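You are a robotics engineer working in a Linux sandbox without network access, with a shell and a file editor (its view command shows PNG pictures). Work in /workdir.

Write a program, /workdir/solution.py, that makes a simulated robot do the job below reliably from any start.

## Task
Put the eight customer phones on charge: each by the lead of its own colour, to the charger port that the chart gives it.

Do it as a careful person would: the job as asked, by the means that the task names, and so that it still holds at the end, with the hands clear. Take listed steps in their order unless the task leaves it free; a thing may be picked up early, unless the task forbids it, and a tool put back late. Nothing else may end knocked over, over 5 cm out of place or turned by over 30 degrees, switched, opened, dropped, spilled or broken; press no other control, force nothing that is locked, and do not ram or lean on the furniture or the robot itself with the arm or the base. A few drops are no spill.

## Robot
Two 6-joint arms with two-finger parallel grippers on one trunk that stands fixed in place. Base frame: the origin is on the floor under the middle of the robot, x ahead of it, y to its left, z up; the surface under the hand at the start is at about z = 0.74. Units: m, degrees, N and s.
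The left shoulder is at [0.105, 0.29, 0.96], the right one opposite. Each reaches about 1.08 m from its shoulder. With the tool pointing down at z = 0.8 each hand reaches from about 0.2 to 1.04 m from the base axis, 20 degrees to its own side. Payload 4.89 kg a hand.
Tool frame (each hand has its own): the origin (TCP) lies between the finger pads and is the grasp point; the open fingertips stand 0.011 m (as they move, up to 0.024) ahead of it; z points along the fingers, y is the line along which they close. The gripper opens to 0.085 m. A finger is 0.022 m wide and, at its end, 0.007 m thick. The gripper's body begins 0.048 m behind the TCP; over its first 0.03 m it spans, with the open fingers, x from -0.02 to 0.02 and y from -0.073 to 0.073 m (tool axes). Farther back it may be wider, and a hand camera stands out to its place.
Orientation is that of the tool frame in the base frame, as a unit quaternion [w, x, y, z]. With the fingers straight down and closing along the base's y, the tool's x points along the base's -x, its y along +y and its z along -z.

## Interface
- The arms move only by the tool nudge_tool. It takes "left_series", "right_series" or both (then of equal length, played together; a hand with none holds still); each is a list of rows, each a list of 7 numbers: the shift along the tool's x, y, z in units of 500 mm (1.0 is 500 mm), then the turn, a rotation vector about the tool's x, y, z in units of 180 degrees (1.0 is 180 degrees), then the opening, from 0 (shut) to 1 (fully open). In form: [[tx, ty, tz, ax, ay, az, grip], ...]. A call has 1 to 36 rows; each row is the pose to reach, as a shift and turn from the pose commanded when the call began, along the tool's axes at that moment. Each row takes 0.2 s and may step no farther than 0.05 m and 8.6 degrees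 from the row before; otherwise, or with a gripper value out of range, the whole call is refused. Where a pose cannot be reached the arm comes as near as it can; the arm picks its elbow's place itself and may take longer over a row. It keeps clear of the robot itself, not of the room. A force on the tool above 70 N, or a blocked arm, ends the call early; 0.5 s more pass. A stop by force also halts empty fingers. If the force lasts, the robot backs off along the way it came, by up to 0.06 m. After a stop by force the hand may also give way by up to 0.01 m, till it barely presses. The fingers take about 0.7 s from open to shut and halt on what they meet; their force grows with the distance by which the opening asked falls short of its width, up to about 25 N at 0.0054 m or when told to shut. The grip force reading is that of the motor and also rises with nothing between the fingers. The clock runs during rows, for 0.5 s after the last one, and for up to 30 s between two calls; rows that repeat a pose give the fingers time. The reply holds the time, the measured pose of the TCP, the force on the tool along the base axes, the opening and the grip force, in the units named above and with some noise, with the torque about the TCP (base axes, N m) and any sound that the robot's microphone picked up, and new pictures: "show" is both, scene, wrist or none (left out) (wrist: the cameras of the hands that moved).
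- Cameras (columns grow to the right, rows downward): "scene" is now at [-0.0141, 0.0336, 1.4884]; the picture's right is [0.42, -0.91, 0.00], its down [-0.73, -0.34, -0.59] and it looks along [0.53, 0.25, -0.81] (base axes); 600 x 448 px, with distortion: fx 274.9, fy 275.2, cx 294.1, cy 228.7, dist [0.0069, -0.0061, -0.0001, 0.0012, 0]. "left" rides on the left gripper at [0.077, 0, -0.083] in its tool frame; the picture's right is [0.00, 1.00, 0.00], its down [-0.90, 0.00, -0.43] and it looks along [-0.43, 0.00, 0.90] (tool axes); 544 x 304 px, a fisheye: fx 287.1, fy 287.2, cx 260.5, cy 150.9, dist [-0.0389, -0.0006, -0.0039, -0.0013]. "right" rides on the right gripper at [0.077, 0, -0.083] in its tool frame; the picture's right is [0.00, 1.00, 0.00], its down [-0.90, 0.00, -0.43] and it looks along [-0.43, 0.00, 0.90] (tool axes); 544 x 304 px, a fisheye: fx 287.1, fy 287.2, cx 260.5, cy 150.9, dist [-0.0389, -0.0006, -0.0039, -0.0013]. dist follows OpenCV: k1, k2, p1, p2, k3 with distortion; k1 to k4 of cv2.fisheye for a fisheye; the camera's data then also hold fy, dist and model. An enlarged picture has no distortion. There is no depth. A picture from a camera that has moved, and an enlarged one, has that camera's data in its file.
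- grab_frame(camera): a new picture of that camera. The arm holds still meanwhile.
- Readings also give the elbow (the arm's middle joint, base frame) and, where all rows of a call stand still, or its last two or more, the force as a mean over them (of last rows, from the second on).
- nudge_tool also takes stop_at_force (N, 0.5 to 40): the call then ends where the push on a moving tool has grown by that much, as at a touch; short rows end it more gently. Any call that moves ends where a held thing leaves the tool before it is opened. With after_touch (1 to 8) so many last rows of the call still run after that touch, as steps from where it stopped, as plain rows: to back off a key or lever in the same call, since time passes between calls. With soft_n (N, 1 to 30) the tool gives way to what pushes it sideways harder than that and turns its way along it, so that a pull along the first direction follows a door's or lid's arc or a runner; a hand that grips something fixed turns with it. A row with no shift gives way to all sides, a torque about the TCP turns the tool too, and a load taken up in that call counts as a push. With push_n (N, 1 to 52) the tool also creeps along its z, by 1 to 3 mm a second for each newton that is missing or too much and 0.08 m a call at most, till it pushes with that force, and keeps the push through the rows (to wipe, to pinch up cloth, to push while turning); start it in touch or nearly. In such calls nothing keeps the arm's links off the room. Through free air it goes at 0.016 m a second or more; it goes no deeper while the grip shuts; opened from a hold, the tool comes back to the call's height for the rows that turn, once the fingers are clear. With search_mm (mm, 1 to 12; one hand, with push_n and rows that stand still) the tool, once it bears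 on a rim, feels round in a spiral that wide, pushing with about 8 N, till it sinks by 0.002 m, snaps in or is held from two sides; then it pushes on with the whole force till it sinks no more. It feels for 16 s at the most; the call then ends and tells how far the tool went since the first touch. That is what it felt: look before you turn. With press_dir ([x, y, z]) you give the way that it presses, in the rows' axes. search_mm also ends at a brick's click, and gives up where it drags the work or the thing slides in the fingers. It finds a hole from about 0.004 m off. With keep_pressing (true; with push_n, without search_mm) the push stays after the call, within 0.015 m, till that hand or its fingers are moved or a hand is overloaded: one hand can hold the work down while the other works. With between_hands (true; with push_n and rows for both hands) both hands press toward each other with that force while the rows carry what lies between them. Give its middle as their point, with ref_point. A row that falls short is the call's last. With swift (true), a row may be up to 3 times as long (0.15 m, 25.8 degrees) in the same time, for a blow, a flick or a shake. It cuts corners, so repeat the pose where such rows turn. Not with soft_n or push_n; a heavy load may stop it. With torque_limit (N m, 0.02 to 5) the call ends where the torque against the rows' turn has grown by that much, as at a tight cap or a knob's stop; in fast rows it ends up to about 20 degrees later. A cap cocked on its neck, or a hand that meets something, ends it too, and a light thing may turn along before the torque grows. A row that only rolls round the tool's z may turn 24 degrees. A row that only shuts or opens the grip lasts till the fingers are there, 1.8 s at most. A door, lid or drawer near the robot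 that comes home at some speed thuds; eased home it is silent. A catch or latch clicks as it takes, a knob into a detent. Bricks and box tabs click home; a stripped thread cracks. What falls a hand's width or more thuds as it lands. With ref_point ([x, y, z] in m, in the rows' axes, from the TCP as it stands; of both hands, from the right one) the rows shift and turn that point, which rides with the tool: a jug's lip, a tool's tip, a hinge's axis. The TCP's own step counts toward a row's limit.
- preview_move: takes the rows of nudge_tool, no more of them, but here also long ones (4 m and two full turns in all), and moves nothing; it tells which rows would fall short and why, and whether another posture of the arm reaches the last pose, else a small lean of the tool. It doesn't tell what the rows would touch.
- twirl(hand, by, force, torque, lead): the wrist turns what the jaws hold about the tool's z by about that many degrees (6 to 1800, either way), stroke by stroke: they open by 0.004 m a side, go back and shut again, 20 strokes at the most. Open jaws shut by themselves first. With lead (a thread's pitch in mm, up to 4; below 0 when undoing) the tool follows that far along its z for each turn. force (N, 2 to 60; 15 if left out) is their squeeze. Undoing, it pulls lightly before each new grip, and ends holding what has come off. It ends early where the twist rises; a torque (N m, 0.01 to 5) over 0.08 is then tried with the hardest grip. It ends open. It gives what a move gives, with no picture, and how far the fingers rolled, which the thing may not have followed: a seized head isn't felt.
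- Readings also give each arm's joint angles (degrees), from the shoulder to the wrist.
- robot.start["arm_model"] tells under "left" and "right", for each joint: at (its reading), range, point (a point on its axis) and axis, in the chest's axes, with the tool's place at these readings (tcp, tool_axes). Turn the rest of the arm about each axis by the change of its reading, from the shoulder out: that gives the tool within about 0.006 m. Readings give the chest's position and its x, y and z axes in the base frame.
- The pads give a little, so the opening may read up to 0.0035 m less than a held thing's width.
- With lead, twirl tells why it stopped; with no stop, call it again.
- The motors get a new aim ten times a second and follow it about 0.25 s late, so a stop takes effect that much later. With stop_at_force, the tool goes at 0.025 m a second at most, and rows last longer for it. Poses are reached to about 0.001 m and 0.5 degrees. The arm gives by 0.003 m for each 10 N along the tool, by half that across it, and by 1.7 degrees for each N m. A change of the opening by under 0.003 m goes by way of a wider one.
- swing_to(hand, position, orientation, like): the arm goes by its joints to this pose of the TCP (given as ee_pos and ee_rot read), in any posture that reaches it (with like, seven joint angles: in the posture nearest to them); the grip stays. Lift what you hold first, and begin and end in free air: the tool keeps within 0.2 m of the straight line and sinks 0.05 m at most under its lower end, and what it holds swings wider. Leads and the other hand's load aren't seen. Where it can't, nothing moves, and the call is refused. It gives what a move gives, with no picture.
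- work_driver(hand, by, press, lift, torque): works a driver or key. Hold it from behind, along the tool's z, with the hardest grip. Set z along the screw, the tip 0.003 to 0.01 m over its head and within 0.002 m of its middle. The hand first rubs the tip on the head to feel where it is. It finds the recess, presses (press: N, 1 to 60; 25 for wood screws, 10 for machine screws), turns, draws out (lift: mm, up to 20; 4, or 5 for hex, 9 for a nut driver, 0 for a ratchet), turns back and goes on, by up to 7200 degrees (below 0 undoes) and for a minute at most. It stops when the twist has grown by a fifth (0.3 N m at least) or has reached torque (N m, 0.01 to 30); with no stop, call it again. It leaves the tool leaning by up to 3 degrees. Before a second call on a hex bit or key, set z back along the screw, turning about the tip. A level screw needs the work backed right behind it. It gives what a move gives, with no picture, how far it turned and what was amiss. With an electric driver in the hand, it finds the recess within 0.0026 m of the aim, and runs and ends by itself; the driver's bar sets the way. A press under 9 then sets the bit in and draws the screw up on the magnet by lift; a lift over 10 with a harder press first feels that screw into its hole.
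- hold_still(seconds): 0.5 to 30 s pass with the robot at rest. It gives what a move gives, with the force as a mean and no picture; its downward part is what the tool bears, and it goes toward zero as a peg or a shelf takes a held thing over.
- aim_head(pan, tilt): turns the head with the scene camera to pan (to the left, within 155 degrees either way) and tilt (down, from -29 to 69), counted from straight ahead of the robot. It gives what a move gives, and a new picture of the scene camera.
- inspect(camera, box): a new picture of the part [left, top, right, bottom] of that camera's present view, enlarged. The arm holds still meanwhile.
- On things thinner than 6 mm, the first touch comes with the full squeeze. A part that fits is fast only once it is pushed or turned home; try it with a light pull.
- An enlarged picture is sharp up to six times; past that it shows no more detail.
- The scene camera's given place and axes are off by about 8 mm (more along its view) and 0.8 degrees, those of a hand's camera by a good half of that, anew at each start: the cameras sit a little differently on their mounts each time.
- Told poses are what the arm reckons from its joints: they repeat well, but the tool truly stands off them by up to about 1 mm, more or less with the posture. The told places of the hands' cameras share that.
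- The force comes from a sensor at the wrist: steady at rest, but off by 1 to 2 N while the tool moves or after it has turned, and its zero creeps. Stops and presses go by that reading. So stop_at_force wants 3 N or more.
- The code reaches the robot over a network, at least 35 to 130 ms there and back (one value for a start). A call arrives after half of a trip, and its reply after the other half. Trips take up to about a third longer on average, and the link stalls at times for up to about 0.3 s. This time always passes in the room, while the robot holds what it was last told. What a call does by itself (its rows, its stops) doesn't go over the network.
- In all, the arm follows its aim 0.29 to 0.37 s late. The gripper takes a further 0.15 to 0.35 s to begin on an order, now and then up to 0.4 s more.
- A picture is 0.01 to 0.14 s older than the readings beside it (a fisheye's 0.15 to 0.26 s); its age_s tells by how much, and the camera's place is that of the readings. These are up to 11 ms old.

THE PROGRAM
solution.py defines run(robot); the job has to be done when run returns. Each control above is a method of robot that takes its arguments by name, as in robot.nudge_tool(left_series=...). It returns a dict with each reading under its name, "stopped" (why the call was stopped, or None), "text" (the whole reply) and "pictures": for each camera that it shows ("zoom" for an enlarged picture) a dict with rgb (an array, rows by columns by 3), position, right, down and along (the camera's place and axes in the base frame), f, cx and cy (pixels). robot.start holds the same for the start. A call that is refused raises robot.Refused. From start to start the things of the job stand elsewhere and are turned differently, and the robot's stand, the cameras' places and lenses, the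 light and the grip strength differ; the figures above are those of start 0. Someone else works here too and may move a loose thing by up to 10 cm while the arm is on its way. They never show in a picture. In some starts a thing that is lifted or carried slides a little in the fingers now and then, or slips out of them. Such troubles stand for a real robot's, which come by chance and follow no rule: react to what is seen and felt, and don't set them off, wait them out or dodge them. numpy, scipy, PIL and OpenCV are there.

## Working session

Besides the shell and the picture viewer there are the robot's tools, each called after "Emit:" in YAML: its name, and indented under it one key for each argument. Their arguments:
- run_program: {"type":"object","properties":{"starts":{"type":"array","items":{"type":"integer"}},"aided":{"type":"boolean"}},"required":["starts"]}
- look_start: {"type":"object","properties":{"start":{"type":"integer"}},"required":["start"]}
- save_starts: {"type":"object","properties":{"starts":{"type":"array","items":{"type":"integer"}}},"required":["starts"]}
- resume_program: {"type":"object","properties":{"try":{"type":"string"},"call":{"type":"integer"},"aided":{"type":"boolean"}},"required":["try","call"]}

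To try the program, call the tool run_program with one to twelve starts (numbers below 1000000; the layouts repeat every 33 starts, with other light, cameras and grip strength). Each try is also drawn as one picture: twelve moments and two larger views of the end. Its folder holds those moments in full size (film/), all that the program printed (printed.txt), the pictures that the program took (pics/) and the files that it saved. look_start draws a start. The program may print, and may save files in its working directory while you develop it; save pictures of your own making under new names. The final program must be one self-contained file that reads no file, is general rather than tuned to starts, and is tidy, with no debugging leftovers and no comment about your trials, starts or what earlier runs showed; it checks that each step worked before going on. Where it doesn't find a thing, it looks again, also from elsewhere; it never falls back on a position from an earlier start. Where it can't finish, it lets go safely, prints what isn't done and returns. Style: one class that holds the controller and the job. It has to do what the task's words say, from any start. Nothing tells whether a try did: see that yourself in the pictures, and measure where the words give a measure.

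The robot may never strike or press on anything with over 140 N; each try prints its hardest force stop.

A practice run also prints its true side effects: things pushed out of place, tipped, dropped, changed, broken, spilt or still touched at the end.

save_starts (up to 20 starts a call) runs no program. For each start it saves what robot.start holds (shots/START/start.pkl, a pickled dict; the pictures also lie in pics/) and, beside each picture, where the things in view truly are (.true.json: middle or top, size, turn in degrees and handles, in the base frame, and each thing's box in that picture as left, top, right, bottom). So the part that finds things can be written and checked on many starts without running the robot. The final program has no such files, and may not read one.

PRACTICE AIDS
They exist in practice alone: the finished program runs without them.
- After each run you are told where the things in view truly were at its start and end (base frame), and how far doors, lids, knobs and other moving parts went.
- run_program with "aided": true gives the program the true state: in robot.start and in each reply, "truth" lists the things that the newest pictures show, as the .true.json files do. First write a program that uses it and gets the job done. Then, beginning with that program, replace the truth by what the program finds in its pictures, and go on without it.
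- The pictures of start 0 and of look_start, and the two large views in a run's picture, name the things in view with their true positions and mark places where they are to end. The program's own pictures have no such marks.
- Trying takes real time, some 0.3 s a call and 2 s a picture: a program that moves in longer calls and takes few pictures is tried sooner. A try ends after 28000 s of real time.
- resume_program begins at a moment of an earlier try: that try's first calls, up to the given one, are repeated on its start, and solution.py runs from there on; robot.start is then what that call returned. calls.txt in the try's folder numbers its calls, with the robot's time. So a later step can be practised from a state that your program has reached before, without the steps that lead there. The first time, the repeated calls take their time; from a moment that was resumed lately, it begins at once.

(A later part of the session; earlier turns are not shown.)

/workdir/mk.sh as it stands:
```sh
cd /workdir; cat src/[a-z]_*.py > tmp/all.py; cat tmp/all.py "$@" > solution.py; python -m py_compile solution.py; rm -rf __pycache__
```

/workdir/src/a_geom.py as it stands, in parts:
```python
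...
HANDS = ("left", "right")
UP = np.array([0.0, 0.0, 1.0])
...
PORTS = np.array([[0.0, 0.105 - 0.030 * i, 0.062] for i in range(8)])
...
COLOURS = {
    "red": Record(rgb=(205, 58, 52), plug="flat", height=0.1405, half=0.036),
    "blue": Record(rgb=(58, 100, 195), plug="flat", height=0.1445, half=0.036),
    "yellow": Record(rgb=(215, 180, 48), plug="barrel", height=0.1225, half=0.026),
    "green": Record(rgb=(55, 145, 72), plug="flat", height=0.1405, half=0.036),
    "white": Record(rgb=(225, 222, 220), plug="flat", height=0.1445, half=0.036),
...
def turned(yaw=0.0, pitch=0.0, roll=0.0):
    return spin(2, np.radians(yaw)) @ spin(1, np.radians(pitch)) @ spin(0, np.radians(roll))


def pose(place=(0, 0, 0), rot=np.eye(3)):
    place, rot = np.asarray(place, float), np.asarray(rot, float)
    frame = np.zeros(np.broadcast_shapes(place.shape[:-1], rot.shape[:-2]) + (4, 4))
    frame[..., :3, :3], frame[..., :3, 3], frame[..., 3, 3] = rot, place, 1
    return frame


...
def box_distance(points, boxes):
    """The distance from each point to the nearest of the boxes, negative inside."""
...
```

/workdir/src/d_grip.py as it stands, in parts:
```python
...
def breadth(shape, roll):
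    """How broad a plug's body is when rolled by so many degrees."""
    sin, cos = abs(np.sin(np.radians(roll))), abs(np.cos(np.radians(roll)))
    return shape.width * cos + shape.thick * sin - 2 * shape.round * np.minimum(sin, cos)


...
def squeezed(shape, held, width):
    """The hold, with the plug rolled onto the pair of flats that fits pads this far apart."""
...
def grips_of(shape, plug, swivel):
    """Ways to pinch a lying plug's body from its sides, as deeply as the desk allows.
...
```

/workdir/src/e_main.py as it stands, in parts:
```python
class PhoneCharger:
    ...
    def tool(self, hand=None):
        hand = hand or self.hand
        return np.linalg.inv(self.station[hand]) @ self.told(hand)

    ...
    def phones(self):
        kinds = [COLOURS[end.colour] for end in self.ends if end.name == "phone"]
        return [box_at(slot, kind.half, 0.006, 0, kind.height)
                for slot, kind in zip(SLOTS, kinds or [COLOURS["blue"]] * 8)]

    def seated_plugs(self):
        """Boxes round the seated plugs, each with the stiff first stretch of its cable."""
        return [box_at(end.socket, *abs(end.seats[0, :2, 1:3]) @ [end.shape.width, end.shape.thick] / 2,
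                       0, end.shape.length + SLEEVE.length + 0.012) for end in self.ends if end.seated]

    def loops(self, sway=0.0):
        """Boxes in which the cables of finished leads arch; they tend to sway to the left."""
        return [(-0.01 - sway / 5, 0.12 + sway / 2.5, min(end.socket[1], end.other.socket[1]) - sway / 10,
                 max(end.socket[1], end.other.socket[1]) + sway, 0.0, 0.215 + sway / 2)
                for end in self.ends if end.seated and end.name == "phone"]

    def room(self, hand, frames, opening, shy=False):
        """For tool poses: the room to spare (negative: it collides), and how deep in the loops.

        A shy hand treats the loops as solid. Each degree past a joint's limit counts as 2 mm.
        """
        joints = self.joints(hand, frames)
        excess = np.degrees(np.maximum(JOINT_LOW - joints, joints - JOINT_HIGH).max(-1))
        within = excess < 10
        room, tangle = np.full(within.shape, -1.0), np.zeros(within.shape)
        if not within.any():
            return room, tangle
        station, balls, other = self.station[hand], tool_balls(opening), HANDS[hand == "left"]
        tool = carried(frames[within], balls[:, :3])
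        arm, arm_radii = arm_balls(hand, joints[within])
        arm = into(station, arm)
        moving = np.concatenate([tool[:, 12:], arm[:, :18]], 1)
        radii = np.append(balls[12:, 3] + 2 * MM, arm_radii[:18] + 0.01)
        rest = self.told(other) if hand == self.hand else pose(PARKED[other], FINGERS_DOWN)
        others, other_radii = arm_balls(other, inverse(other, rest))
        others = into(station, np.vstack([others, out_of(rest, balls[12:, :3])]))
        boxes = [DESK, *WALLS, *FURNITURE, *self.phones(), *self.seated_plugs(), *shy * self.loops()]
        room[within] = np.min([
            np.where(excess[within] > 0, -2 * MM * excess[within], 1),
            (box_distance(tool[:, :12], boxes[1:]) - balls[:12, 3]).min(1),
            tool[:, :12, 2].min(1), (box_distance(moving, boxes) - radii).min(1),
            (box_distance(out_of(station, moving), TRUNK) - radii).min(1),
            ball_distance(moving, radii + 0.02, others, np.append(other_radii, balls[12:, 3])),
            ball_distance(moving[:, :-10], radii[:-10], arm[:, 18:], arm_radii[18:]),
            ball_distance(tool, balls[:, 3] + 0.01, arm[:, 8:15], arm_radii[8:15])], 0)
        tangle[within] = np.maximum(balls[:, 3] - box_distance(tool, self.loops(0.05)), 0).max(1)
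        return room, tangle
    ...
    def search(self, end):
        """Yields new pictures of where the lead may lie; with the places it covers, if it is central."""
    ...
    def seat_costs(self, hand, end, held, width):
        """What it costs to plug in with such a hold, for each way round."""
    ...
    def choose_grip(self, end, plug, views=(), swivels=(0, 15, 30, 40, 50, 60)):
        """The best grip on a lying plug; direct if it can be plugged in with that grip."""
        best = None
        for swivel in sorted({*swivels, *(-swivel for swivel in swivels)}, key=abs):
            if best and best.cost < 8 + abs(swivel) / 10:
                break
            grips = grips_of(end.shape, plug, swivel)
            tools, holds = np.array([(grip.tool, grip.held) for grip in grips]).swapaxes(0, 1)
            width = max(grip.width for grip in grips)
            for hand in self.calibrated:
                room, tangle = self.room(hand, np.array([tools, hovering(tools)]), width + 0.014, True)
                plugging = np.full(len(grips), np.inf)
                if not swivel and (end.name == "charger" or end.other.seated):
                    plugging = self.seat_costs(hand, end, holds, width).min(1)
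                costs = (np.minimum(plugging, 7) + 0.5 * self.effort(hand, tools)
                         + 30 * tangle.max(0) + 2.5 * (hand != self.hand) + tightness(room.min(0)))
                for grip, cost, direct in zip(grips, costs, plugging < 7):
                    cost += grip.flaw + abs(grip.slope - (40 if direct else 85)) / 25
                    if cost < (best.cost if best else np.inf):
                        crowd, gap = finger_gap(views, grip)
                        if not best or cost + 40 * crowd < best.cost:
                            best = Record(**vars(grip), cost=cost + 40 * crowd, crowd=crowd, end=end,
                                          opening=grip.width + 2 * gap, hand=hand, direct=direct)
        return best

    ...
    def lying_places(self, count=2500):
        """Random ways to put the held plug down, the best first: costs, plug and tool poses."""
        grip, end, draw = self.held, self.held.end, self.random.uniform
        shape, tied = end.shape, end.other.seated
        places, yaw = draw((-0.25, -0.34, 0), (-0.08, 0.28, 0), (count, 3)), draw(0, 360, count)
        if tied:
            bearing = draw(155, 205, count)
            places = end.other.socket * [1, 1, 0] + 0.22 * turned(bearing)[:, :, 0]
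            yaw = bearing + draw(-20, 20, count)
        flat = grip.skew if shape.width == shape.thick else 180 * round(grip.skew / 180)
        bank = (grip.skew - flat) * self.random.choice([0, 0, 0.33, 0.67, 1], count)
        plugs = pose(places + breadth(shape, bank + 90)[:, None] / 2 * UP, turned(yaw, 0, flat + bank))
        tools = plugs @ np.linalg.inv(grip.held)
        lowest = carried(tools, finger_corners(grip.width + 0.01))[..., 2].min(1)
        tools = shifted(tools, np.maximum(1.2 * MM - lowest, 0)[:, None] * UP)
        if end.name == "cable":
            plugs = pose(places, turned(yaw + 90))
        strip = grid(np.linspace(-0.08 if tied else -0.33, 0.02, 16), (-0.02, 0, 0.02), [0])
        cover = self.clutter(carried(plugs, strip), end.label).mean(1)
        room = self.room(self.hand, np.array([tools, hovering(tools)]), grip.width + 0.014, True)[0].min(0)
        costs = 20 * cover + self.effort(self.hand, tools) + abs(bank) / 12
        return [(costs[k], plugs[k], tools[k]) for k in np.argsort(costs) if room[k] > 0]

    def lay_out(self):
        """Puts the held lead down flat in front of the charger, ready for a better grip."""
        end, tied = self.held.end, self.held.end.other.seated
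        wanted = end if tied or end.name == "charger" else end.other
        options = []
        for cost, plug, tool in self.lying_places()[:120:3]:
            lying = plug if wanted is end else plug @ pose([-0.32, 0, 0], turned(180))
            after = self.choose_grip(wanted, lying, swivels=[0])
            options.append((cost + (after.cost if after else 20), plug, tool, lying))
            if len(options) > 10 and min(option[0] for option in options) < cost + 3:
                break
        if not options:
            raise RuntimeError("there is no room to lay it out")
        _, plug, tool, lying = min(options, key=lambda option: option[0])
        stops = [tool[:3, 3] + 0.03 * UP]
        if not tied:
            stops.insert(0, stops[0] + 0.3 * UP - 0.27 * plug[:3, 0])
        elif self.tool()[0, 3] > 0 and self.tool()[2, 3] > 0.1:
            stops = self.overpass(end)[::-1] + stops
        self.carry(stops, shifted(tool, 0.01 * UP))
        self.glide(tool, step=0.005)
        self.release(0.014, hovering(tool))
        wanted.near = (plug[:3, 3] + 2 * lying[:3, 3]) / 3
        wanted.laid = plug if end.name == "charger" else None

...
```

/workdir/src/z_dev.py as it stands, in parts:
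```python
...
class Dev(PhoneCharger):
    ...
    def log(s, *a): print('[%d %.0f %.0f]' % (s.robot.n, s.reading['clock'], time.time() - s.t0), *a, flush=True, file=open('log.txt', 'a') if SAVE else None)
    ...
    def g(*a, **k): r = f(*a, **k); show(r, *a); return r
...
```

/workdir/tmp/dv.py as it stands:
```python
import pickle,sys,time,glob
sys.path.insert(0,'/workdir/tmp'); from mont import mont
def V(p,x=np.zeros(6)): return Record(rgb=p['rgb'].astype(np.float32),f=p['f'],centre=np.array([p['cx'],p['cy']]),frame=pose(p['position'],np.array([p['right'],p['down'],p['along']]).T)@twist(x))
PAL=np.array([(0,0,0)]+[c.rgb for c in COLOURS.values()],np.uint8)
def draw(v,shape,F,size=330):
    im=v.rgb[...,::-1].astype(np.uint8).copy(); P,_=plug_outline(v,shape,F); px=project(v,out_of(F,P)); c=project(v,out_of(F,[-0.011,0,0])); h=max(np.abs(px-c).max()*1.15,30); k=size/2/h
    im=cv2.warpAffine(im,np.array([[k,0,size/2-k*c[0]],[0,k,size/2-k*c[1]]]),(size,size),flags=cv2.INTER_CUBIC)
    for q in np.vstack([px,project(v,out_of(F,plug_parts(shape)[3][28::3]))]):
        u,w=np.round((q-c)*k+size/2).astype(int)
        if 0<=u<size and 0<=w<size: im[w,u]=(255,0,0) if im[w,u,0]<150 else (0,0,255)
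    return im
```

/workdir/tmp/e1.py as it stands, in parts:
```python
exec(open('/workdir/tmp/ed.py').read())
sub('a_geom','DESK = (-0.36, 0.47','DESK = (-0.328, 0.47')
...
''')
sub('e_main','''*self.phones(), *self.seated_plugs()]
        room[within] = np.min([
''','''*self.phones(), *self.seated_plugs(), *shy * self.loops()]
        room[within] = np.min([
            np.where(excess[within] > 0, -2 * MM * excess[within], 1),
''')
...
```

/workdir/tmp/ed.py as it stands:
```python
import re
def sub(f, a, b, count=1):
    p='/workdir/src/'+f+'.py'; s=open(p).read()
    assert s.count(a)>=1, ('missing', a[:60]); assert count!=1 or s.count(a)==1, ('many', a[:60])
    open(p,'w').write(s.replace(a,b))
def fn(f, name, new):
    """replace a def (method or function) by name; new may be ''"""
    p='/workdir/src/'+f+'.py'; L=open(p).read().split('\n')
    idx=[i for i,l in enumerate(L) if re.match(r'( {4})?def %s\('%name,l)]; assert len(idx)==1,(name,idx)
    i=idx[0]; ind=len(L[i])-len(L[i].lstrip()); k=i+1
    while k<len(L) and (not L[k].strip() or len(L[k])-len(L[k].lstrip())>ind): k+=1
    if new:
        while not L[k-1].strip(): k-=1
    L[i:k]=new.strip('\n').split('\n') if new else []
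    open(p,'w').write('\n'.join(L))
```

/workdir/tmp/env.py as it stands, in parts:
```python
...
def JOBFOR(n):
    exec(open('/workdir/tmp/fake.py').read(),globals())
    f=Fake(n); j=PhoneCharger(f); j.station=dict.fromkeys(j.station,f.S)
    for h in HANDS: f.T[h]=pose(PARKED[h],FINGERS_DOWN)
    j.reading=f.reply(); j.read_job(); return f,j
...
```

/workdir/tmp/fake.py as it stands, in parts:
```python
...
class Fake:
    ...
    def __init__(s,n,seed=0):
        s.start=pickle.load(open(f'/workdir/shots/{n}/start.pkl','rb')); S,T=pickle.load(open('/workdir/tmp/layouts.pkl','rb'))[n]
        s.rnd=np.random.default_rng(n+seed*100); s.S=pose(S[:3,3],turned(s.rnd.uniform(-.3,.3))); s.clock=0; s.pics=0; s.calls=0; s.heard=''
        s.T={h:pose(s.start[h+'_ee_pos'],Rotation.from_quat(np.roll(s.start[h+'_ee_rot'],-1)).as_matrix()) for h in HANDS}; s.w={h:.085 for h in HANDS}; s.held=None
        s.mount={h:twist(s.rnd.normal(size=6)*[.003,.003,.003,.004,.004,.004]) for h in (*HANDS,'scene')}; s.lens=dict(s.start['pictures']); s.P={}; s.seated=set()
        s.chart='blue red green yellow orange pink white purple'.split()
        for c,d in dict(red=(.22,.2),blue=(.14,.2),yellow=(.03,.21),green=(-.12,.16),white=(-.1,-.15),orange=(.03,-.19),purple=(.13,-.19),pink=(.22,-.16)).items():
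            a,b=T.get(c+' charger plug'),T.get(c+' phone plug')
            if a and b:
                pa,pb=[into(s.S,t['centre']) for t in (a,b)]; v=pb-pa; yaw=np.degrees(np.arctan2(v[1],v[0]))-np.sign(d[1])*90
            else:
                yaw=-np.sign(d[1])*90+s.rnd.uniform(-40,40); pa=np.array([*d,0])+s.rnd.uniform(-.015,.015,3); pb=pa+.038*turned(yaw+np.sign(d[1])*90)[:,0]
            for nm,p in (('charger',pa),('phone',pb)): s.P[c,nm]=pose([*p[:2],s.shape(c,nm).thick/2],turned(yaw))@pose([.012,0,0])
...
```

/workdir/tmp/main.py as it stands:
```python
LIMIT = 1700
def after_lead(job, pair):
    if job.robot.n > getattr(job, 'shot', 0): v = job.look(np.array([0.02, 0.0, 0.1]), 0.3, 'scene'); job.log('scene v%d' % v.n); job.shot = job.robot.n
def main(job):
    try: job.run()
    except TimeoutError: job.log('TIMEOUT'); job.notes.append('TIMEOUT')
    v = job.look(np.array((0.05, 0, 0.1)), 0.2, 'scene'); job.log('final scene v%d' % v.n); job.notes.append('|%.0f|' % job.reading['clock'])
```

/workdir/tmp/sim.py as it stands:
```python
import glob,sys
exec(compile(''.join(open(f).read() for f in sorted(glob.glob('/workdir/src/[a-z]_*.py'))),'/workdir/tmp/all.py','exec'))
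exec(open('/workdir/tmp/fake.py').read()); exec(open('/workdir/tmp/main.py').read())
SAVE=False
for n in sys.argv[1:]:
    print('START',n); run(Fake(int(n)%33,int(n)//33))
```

```bash
cd /workdir && cat > tmp/t14.py <<'EOF'
exec(open('tmp/env.py').read())
f,j=JOBFOR(0); j.calibrated=['left','right']
def at(x,y): j.station=dict.fromkeys(j.station,pose([x,y,.74]))
def upto(c,k):
    on=True
    for e in j.ends:
        if (e.colour,e.name)==(c,k): on=False; r=e
        e.seated=Record() if on else None
    return r
if __name__=='__main__':
  print('cost of best hold per roll 0/42/-42/90 ; L left R right; side+ side-')
  for x,y in [(.528,.204),(.528,.354),(.628,.204),(.678,.204),(.678,.304),(.678,.354)]:
    at(x,y); print(x,y)
    for hand in HANDS:
      j.hand=hand; out=[]
      for c in COLOURS:
        e=upto(c,'phone'); s=''
        for roll in (0,42,-42,90) if COLOURS[c].plug=='flat' else [0]:
            plug=pose([-.2,0,breadth(e.shape,roll+90)/2],turned(180,0,roll)); gs=grips_of(e.shape,plug,0)
            cost=j.seat_costs(hand,e,np.array([squeezed(e.shape,g.held,g.width) for g in gs]),gs[0].width).min(1)
            for side in(1,-1):
                m=min(k for k,g in zip(cost,gs) if g.side==side); s+='%d'%m if m<9.5 else '#' if np.isfinite(m) else '.'
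            s+=' '
        out.append(c[:2]+' '+s)
      print('  ',hand[0],'| '.join(out))
EOF
python tmp/t14.py
```

```text
cost of best hold per roll 0/42/-42/90 ; L left R right; side+ side-
0.528 0.204
   l re 00 00 00 21 | bl 00 00 00 22 | ye 00 | gr 00 00 00 22 | wh 00 00 00 22 | or 00 | pu 00 00 00 22 | pi 00 00 00 22 
   r re 00 .. 0. 22 | bl 00 .. 0. 22 | ye 00 | gr 00 00 0# .. | wh 00 00 00 ## | or 00 | pu 00 00 00 32 | pi 00 00 00 22 
0.528 0.354
   l re 00 00 00 11 | bl 00 00 00 22 | ye 00 | gr 00 00 00 22 | wh 00 00 00 22 | or 00 | pu 00 00 00 22 | pi 00 00 00 22 
   r re #0 .. 0. .. | bl 00 .. 0. .. | ye 00 | gr 00 .. 0. 22 | wh 00 .. 0. 22 | or 00 | pu 00 .. 0. ## | pi 00 00 0# .# 
0.628 0.204
   l re 00 00 00 21 | bl 00 00 00 22 | ye 00 | gr 00 00 00 22 | wh 00 00 00 22 | or 00 | pu 00 44 00 22 | pi 00 ## 00 22 
   r re 00 .. 0# 22 | bl 00 .. 06 22 | ye 00 | gr 00 .. 00 22 | wh 00 .. 00 22 | or 00 | pu 00 44 00 22 | pi 00 00 00 22 
0.678 0.204
   l re 00 00 00 2. | bl 00 00 00 2. | ye 00 | gr 00 44 00 2. | wh 00 ## 00 2# | or 00 | pu 00 44 00 22 | pi 00 ## 00 22 
   r re #0 .. 03 .. | bl 00 .. 00 22 | ye 00 | gr 00 .. 00 22 | wh 00 .. 00 22 | or 00 | pu 00 ## 00 22 | pi 00 ## 00 22 
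0.678 0.304
   l re 00 00 00 22 | bl 00 00 00 26 | ye 00 | gr 00 00 00 2. | wh 00 00 00 2. | or 00 | pu 00 44 00 2. | pi 00 ## 00 2# 
   r re .. .. .. .. | bl .. .. 0. .. | ye 11 | gr #0 .. 02 .. | wh 00 .. 00 22 | or 00 | pu 00 .. 00 22 | pi 00 .. 00 22 
0.678 0.354
   l re 00 00 00 22 | bl 00 00 00 22 | ye 00 | gr 00 00 00 2# | wh 00 00 00 2. | or 00 | pu 00 00 00 2. | pi 00 ## 00 2. 
   r re .. .. .. .. | bl .. .. .. .. | ye 4# | gr .. .. 0. .. | wh .. .. 0# .. | or 00 | pu ## .. 00 22 | pi ## .. 00 22 
```

```bash
cd /workdir && cat > tmp/e2.py <<'EOF'
exec(open('/workdir/tmp/ed.py').read())
sub('e_main','''*self.phones(), *self.seated_plugs(), *shy * self.loops()]
        room[within] = np.min([
''','''*self.phones(), *self.seated_plugs()]
        hooks = balls[:, 2] > -0.12
        room[within] = np.min([
            (box_distance(tool[:, hooks], shy * self.loops()) - balls[hooks, 3]).min(1),
''')
sub('e_main','A shy hand treats the loops as solid. Each degree past a joint\'s limit counts as 2 mm.','''A shy hand keeps its fingers and camera out of the loops altogether. Each degree past a
        joint's limit counts as 2 mm.''')
EOF
python tmp/e2.py; cat > tmp/t15.py <<'EOF'
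__name__='x'; exec(open('tmp/t14.py').read())
rnd=np.random.default_rng(0)
print('share direct (of 8) for roll 0/42/-42/90 at laid places')
for x,y in [(.528,.204),(.528,.354),(.578,.304),(.628,.204),(.678,.204),(.678,.304),(.678,.354)]:
    at(x,y); j.hand='left'; out=[]
    for c in COLOURS:
        e=upto(c,'phone'); s=''
        for roll in (0,42,-42,90) if COLOURS[c].plug=='flat' else [0]:
            n=0; r=0
            for k in range(8):
                b=rnd.uniform(155,205); plug=pose(e.other.socket*[1,1,0]+rnd.uniform(.15,.22)*turned(b)[:,0]+UP*breadth(e.shape,roll+90)/2,turned(b+rnd.uniform(-25,25),0,roll))
                g=j.choose_grip(e,plug,swivels=[0]); n+=bool(g and g.direct); r+=bool(g and g.hand=='right')
            s+='%d'%n+('r'if r>2 else ' ')
        out.append(c[:2]+' '+s)
    print(x,y,'| '.join(out))
EOF
time python tmp/t15.py
```

```text
share direct (of 8) for roll 0/42/-42/90 at laid places
0.528 0.204 re 6 8 8 8 | bl 8 8 8 8 | ye 8 | gr 6 8 8 8 | wh 8 8r8 8 | or 8 | pu 8 8 8 8 | pi 8 8r8 8 
0.528 0.354 re 5 8 8 8 | bl 7 8 8 8 | ye 8 | gr 5 8 8 8 | wh 8 8 8 8 | or 8 | pu 8 8 8 8 | pi 8 8 8 8 
0.578 0.304 re 5 8 8 8 | bl 7 8 8 8 | ye 6 | gr 5 6 8 8 | wh 8 8 8 8 | or 7 | pu 8 4 8 8 | pi 8 6 8 8 
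0.628 0.204 re 4 6 8 8 | bl 7 4 8 8 | ye 8 | gr 3 0 8 8 | wh 8 0 8 8 | or 7 | pu 8 0 8 8 | pi 7 5r8 8 
0.678 0.204 re 7 3 8 8 | bl 5 2 8 8 | ye 8 | gr 4 1 8 8 | wh 8 0 8 8 | or 8 | pu 5 2 8 8 | pi 3r0 8 8 
0.678 0.304 re 5 7 8 8 | bl 7 0 8 8 | ye 8 | gr 4 2 8 8 | wh 8 1 8 8 | or 7 | pu 8 1 8 8 | pi 8 0 8 8 
0.678 0.354 re 5 6 8 8 | bl 5 4 8 8 | ye 8 | gr 7 2 8 8 | wh 8 2 8 8 | or 6 | pu 8 1 8 8 | pi 8 0 8 8 
real	0m33.212s
user	0m32.578s
sys	0m0.824s
```

```bash
cd /workdir && cat > tmp/t16.py <<'EOF'
exec(open('tmp/env.py').read())
chart='blue red green yellow orange pink white purple'.split()
first=[]
for p in sorted(glob.glob('runs/%s_start*/log.txt'%(sys.argv[1] if sys.argv[1:] else '01*'))):
    d=p.split('/')[1]; L=open(p).read().split('\n'); st=None; land=None
    for l in L:
        if '=====' in l: col=l.split()[-1]; st=None
        if 'SABOT' in l: break
        if 'TROUBLE' in l or 'UNPLUG' in l: st=None; land=None
        if m:=re.search(r'landing (\d+)',l): land=int(m.group(1))
        if m:=re.search(r'measured .*\((\S+) (\S+) \S+ \| (\S+) (\S+) (\S+)\) (\S+)',l):
            x,y,yaw,_,roll,q=map(float,m.groups()); py=PORTS[chart.index(col),1]*1000; cur=(np.hypot(x,y-py),np.degrees(np.arctan2(y-py,x))%360,yaw%360,(roll+90)%180-90)
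        if m:=re.search(r' mv . \d+ \((\S+) (\S+) (\S+) \| (\S+) (\S+) (\S+)\).* w (\S+)',l):
            a=list(map(float,m.groups()))
            if st and st[1] is None and st[2] and a[6]>17: st[1]=(np.degrees(np.arctan2(a[1]-py,a[0]))%360,(a[3]+(180 if side<0 else 0))%360,(st[0][3]+side*a[5]+90)%180-90)
        if 'lay out' in l and st: st[2]=True
        if m:=re.search(r'GRIP phone \w+ direct (\d) slope \d+ side (\S+)',l):
            if COLOURS[col].plug=='flat':
                if st and st[1]: print(d[1:3]+'/'+d[9:],col[:2],'r%.0f b%.0f y%.0f R%.0f'%st[0],'-> put b%.0f y%.0f R%.0f'%st[1],'-> r%.0f b%.0f y%.0f R%.0f'%cur,'d'+m.group(1))
                if land: first.append((land,*cur,int(m.group(1))))
            land=None; side=int(m.group(2)); st=[cur,None,False] if m.group(1)=='0' else None
A=np.array(first); print(len(A),'direct',A[:,5].mean())
for lo,hi in((0,165),(165,185),(185,205),(205,260)): print(lo,hi,np.sort(A[(A[:,2]>=lo)&(A[:,2]<hi),4]).astype(int))
EOF
python tmp/t16.py
```

```text
10/0 re r125 b147 y84 R0 -> put b170 y256 R1 -> r144 b174 y156 R15 d1
10/1 re r156 b200 y207 R42 -> put b181 y19 R77 -> r191 b178 y189 R40 d1
10/1 bl r165 b202 y203 R42 -> put b189 y21 R77 -> r210 b186 y194 R32 d1
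10/1 bl r164 b211 y220 R42 -> put b193 y32 R77 -> r211 b190 y200 R29 d1
10/1 gr r219 b170 y178 R42 -> put b159 y354 R77 -> r220 b156 y171 R41 d0
10/1 gr r220 b156 y171 R41 -> put b172 y338 R75 -> r219 b169 y179 R42 d0
10/1 gr r219 b169 y179 R42 -> put b158 y352 R77 -> r222 b155 y169 R42 d0
10/1 gr r222 b155 y169 R42 -> put b174 y340 R77 -> r217 b170 y182 R42 d0
10/1 gr r217 b170 y182 R42 -> put b162 y357 R77 -> r220 b160 y174 R38 d1
10/1 gr r201 b177 y196 R42 -> put b164 y359 R78 -> r220 b161 y175 R35 d1
10/1 pu r167 b185 y209 R32 -> put b170 y9 R57 -> r186 b165 y190 R20 d1
10/12 pu r114 b208 y194 R57 -> put b174 y17 R-80 -> r213 b168 y177 R-85 d1
10/5 pu r204 b4 y112 R27 -> put b181 y309 R47 -> r140 b191 y204 R49 d0
10/5 pu r140 b191 y204 R49 -> put b170 y0 R87 -> r202 b167 y193 R60 d0
10/5 pu r202 b167 y193 R60 -> put b161 y347 R-75 -> r203 b159 y180 R66 d0
10/5 pu r203 b159 y180 R66 -> put b159 y340 R-65 -> r201 b157 y177 R67 d0
10/5 pu r201 b157 y177 R67 -> put b167 y332 R-63 -> r204 b164 y184 R68 d0
10/5 pu r204 b164 y184 R68 -> put b159 y342 R-61 -> r204 b155 y172 R74 d0
10/5 pu r204 b155 y172 R74 -> put b159 y320 R-51 -> r203 b156 y172 R76 d0
10/5 pu r203 b156 y172 R76 -> put b158 y349 R-76 -> r202 b156 y174 R70 d0
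10/5 pu r202 b156 y174 R70 -> put b160 y320 R-57 -> r207 b157 y169 R80 d0
10/5 pu r207 b157 y169 R80 -> put b156 y348 R-71 -> r204 b154 y169 R75 d0
11/1 re r156 b187 y195 R42 -> put b198 y359 R87 -> r213 b193 y199 R27 d1
11/14 bl r158 b22 y287 R0 -> put b226 y84 R1 -> r123 b176 y126 R-62 d1
11/27 bl r179 b33 y342 R-2 -> put b228 y125 R-9 -> r168 b193 y176 R-14 d1
11/7 bl r152 b233 y238 R45 -> put b209 y9 R89 -> r208 b205 y206 R37 d1
12/2 re r157 b207 y217 R42 -> put b205 y16 R86 -> r205 b200 y211 R42 d1
12/2 gr r196 b141 y159 R42 -> put b170 y334 R87 -> r154 b156 y200 R44 d0
12/2 gr r154 b156 y200 R44 -> put b208 y12 R88 -> r123 b208 y236 R47 d0
12/2 gr r123 b208 y236 R47 -> put b179 y19 R-89 -> r203 b175 y191 R16 d1
12/25 pi r316 b328 y58 R-2 -> put b216 y226 R-4 -> r248 b212 y4 R-88 d0
12/25 pi r248 b212 y4 R-88 -> put b185 y242 R-87 -> r198 b188 y27 R-90 d0
12/25 pi r198 b188 y27 R-90 -> put b154 y235 R-87 -> r150 b191 y233 R34 d1
12/29 pu r99 b199 y187 R76 -> put b169 y355 R-68 -> r192 b152 y156 R-37 d1
12/3 re r180 b225 y236 R43 -> put b205 y22 R88 -> r175 b202 y219 R36 d1
12/3 bl r61 b99 y27 R2 -> put b161 y254 R2 -> r197 b155 y74 R-65 d0
12/3 bl r197 b155 y74 R-65 -> put b164 y255 R-68 -> r171 b193 y155 R-12 d1
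12/8 gr r126 b122 y100 R4 -> put b155 y339 R8 -> r167 b145 y107 R30 d1
12/8 gr r90 b203 y176 R37 -> put b166 y348 R83 -> r139 b141 y94 R22 d1
72 direct 0.8333333333333334
0 165 [-86 -64 -49  -6  42]
165 185 [-62 -51 -49 -42 -41 -17   3  15  30  31  32  37  41  42  42  44]
185 205 [-55 -43 -42 -40 -28 -14 -12   0   3   9  34  41  41  42  42  42  43  49  76  84  85  85  86  89]
205 260 [-83 -78 -56 -44 -43  -3  -1   0   6   6   7   8  16  25  42  43  43  45  45  49  57  59  66  78  81  85  85]
```

```bash
cd /workdir && cat > tmp/e3.py <<'EOF'
exec(open('/workdir/tmp/ed.py').read())
sub('e_main','''        bank = (grip.skew - flat) * self.random.choice([0, 0, 0.33, 0.67, 1], count)
''','''        rest = np.copysign(90, grip.skew - flat) * (abs(grip.skew - flat) > 30 and draw() < 0.5 * bool(tied))
        bank = rest + (grip.skew - flat - rest) * self.random.choice([0, 0, 0.33, 0.67, 1], count)
''')
sub('e_main','+ abs(bank) / 12','+ abs(bank - rest) / 12')
sub('e_main','''        """Random ways to put the held plug down, the best first: costs, plug and tool poses."""''','''        """Random ways to put the held plug down, the best first: costs, plug and tool poses.

        It is put down flat or, now and then if its cable twists it that way, on its edge.
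        """''')
sub('e_main','''            after = self.choose_grip(wanted, lying, swivels=[0])
            options.append((cost + (after.cost if after else 20), plug, tool, lying))
''','''            back = 0.9 * ((grip.skew - np.degrees(np.arctan2(*lying[2, 1:3])) + 90) % 180 - 90)
            after = [self.choose_grip(wanted, lying @ pose(rot=turned(roll=roll)), swivels=[0])
                     for roll in ((0, back) if tied and abs(back) > 15 else [0])]
            options.append((cost + np.mean([next_grip.cost if next_grip else 20 for next_grip in after]),
                            plug, tool, lying))
''')
sub('e_main','''        """Puts the held lead down flat in front of the charger, ready for a better grip."""
        end, tied = self.held.end, self.held.end.other.seated
''','''        """Puts the held lead down before the charger where it grips better, even if it rolls back."""
        grip, end, tied = self.held, self.held.end, self.held.end.other.seated
''')
sub('e_main','''                    cost += grip.flaw + abs(grip.slope - (40 if direct else 85)) / 25
''','''                    cost += (grip.flaw + abs(grip.slope - (40 if direct else 85)) / 25
                             + 1.5 * (direct and grip.side < 0))
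''')
EOF
python tmp/e3.py; sed -i 's/LIMIT = 1700/LIMIT = 1500/' tmp/main.py
(timeout 280 python tmp/sim.py 8 > tmp/o1.txt 2>&1 &) ; timeout 280 python tmp/sim.py 2 21 > tmp/o2.txt 2>&1; sleep 5; grep -h -e START -e END -e Error -e seen tmp/o1.txt tmp/o2.txt | cut -c1-220; grep -c 'GRIP.* right' tmp/o?.txt
```

```text
START 8
[430 690 42] seen 1.00 1.00 1.00 1.00 1.00 1.00 1.00 1.00 1.00 1.00 1.00 1.00 1.00 1.00 1.00 1.00 v119
[432 694 42] END seated 16 pics 120 real 42 lay:reph lay:grph lay:orph lay:puph lay:piph |694|
START 2
[446 737 46] seen 1.00 1.00 1.00 1.00 1.00 1.00 1.00 1.00 1.00 1.00 1.00 1.00 1.00 1.00 1.00 1.00 v113
[448 740 46] END seated 16 pics 114 real 46 lay:reph lay:blph lay:grph lay:orph lay:puph lay:piph |740|
START 21
[454 721 48] seen 1.00 1.00 1.00 1.00 1.00 1.00 1.00 1.00 1.00 1.00 1.00 1.00 1.00 1.00 1.00 0.99 v122
[456 724 48] END seated 16 pics 123 real 48 lay:reph lay:blph lay:yeph lay:grph lay:orph lay:puph |724|
tmp/o1.txt:0
tmp/o2.txt:0
```

```bash
cd /workdir && sh mk.sh tmp/main.py && du -sh runs
```

```text
2.5G	runs
```

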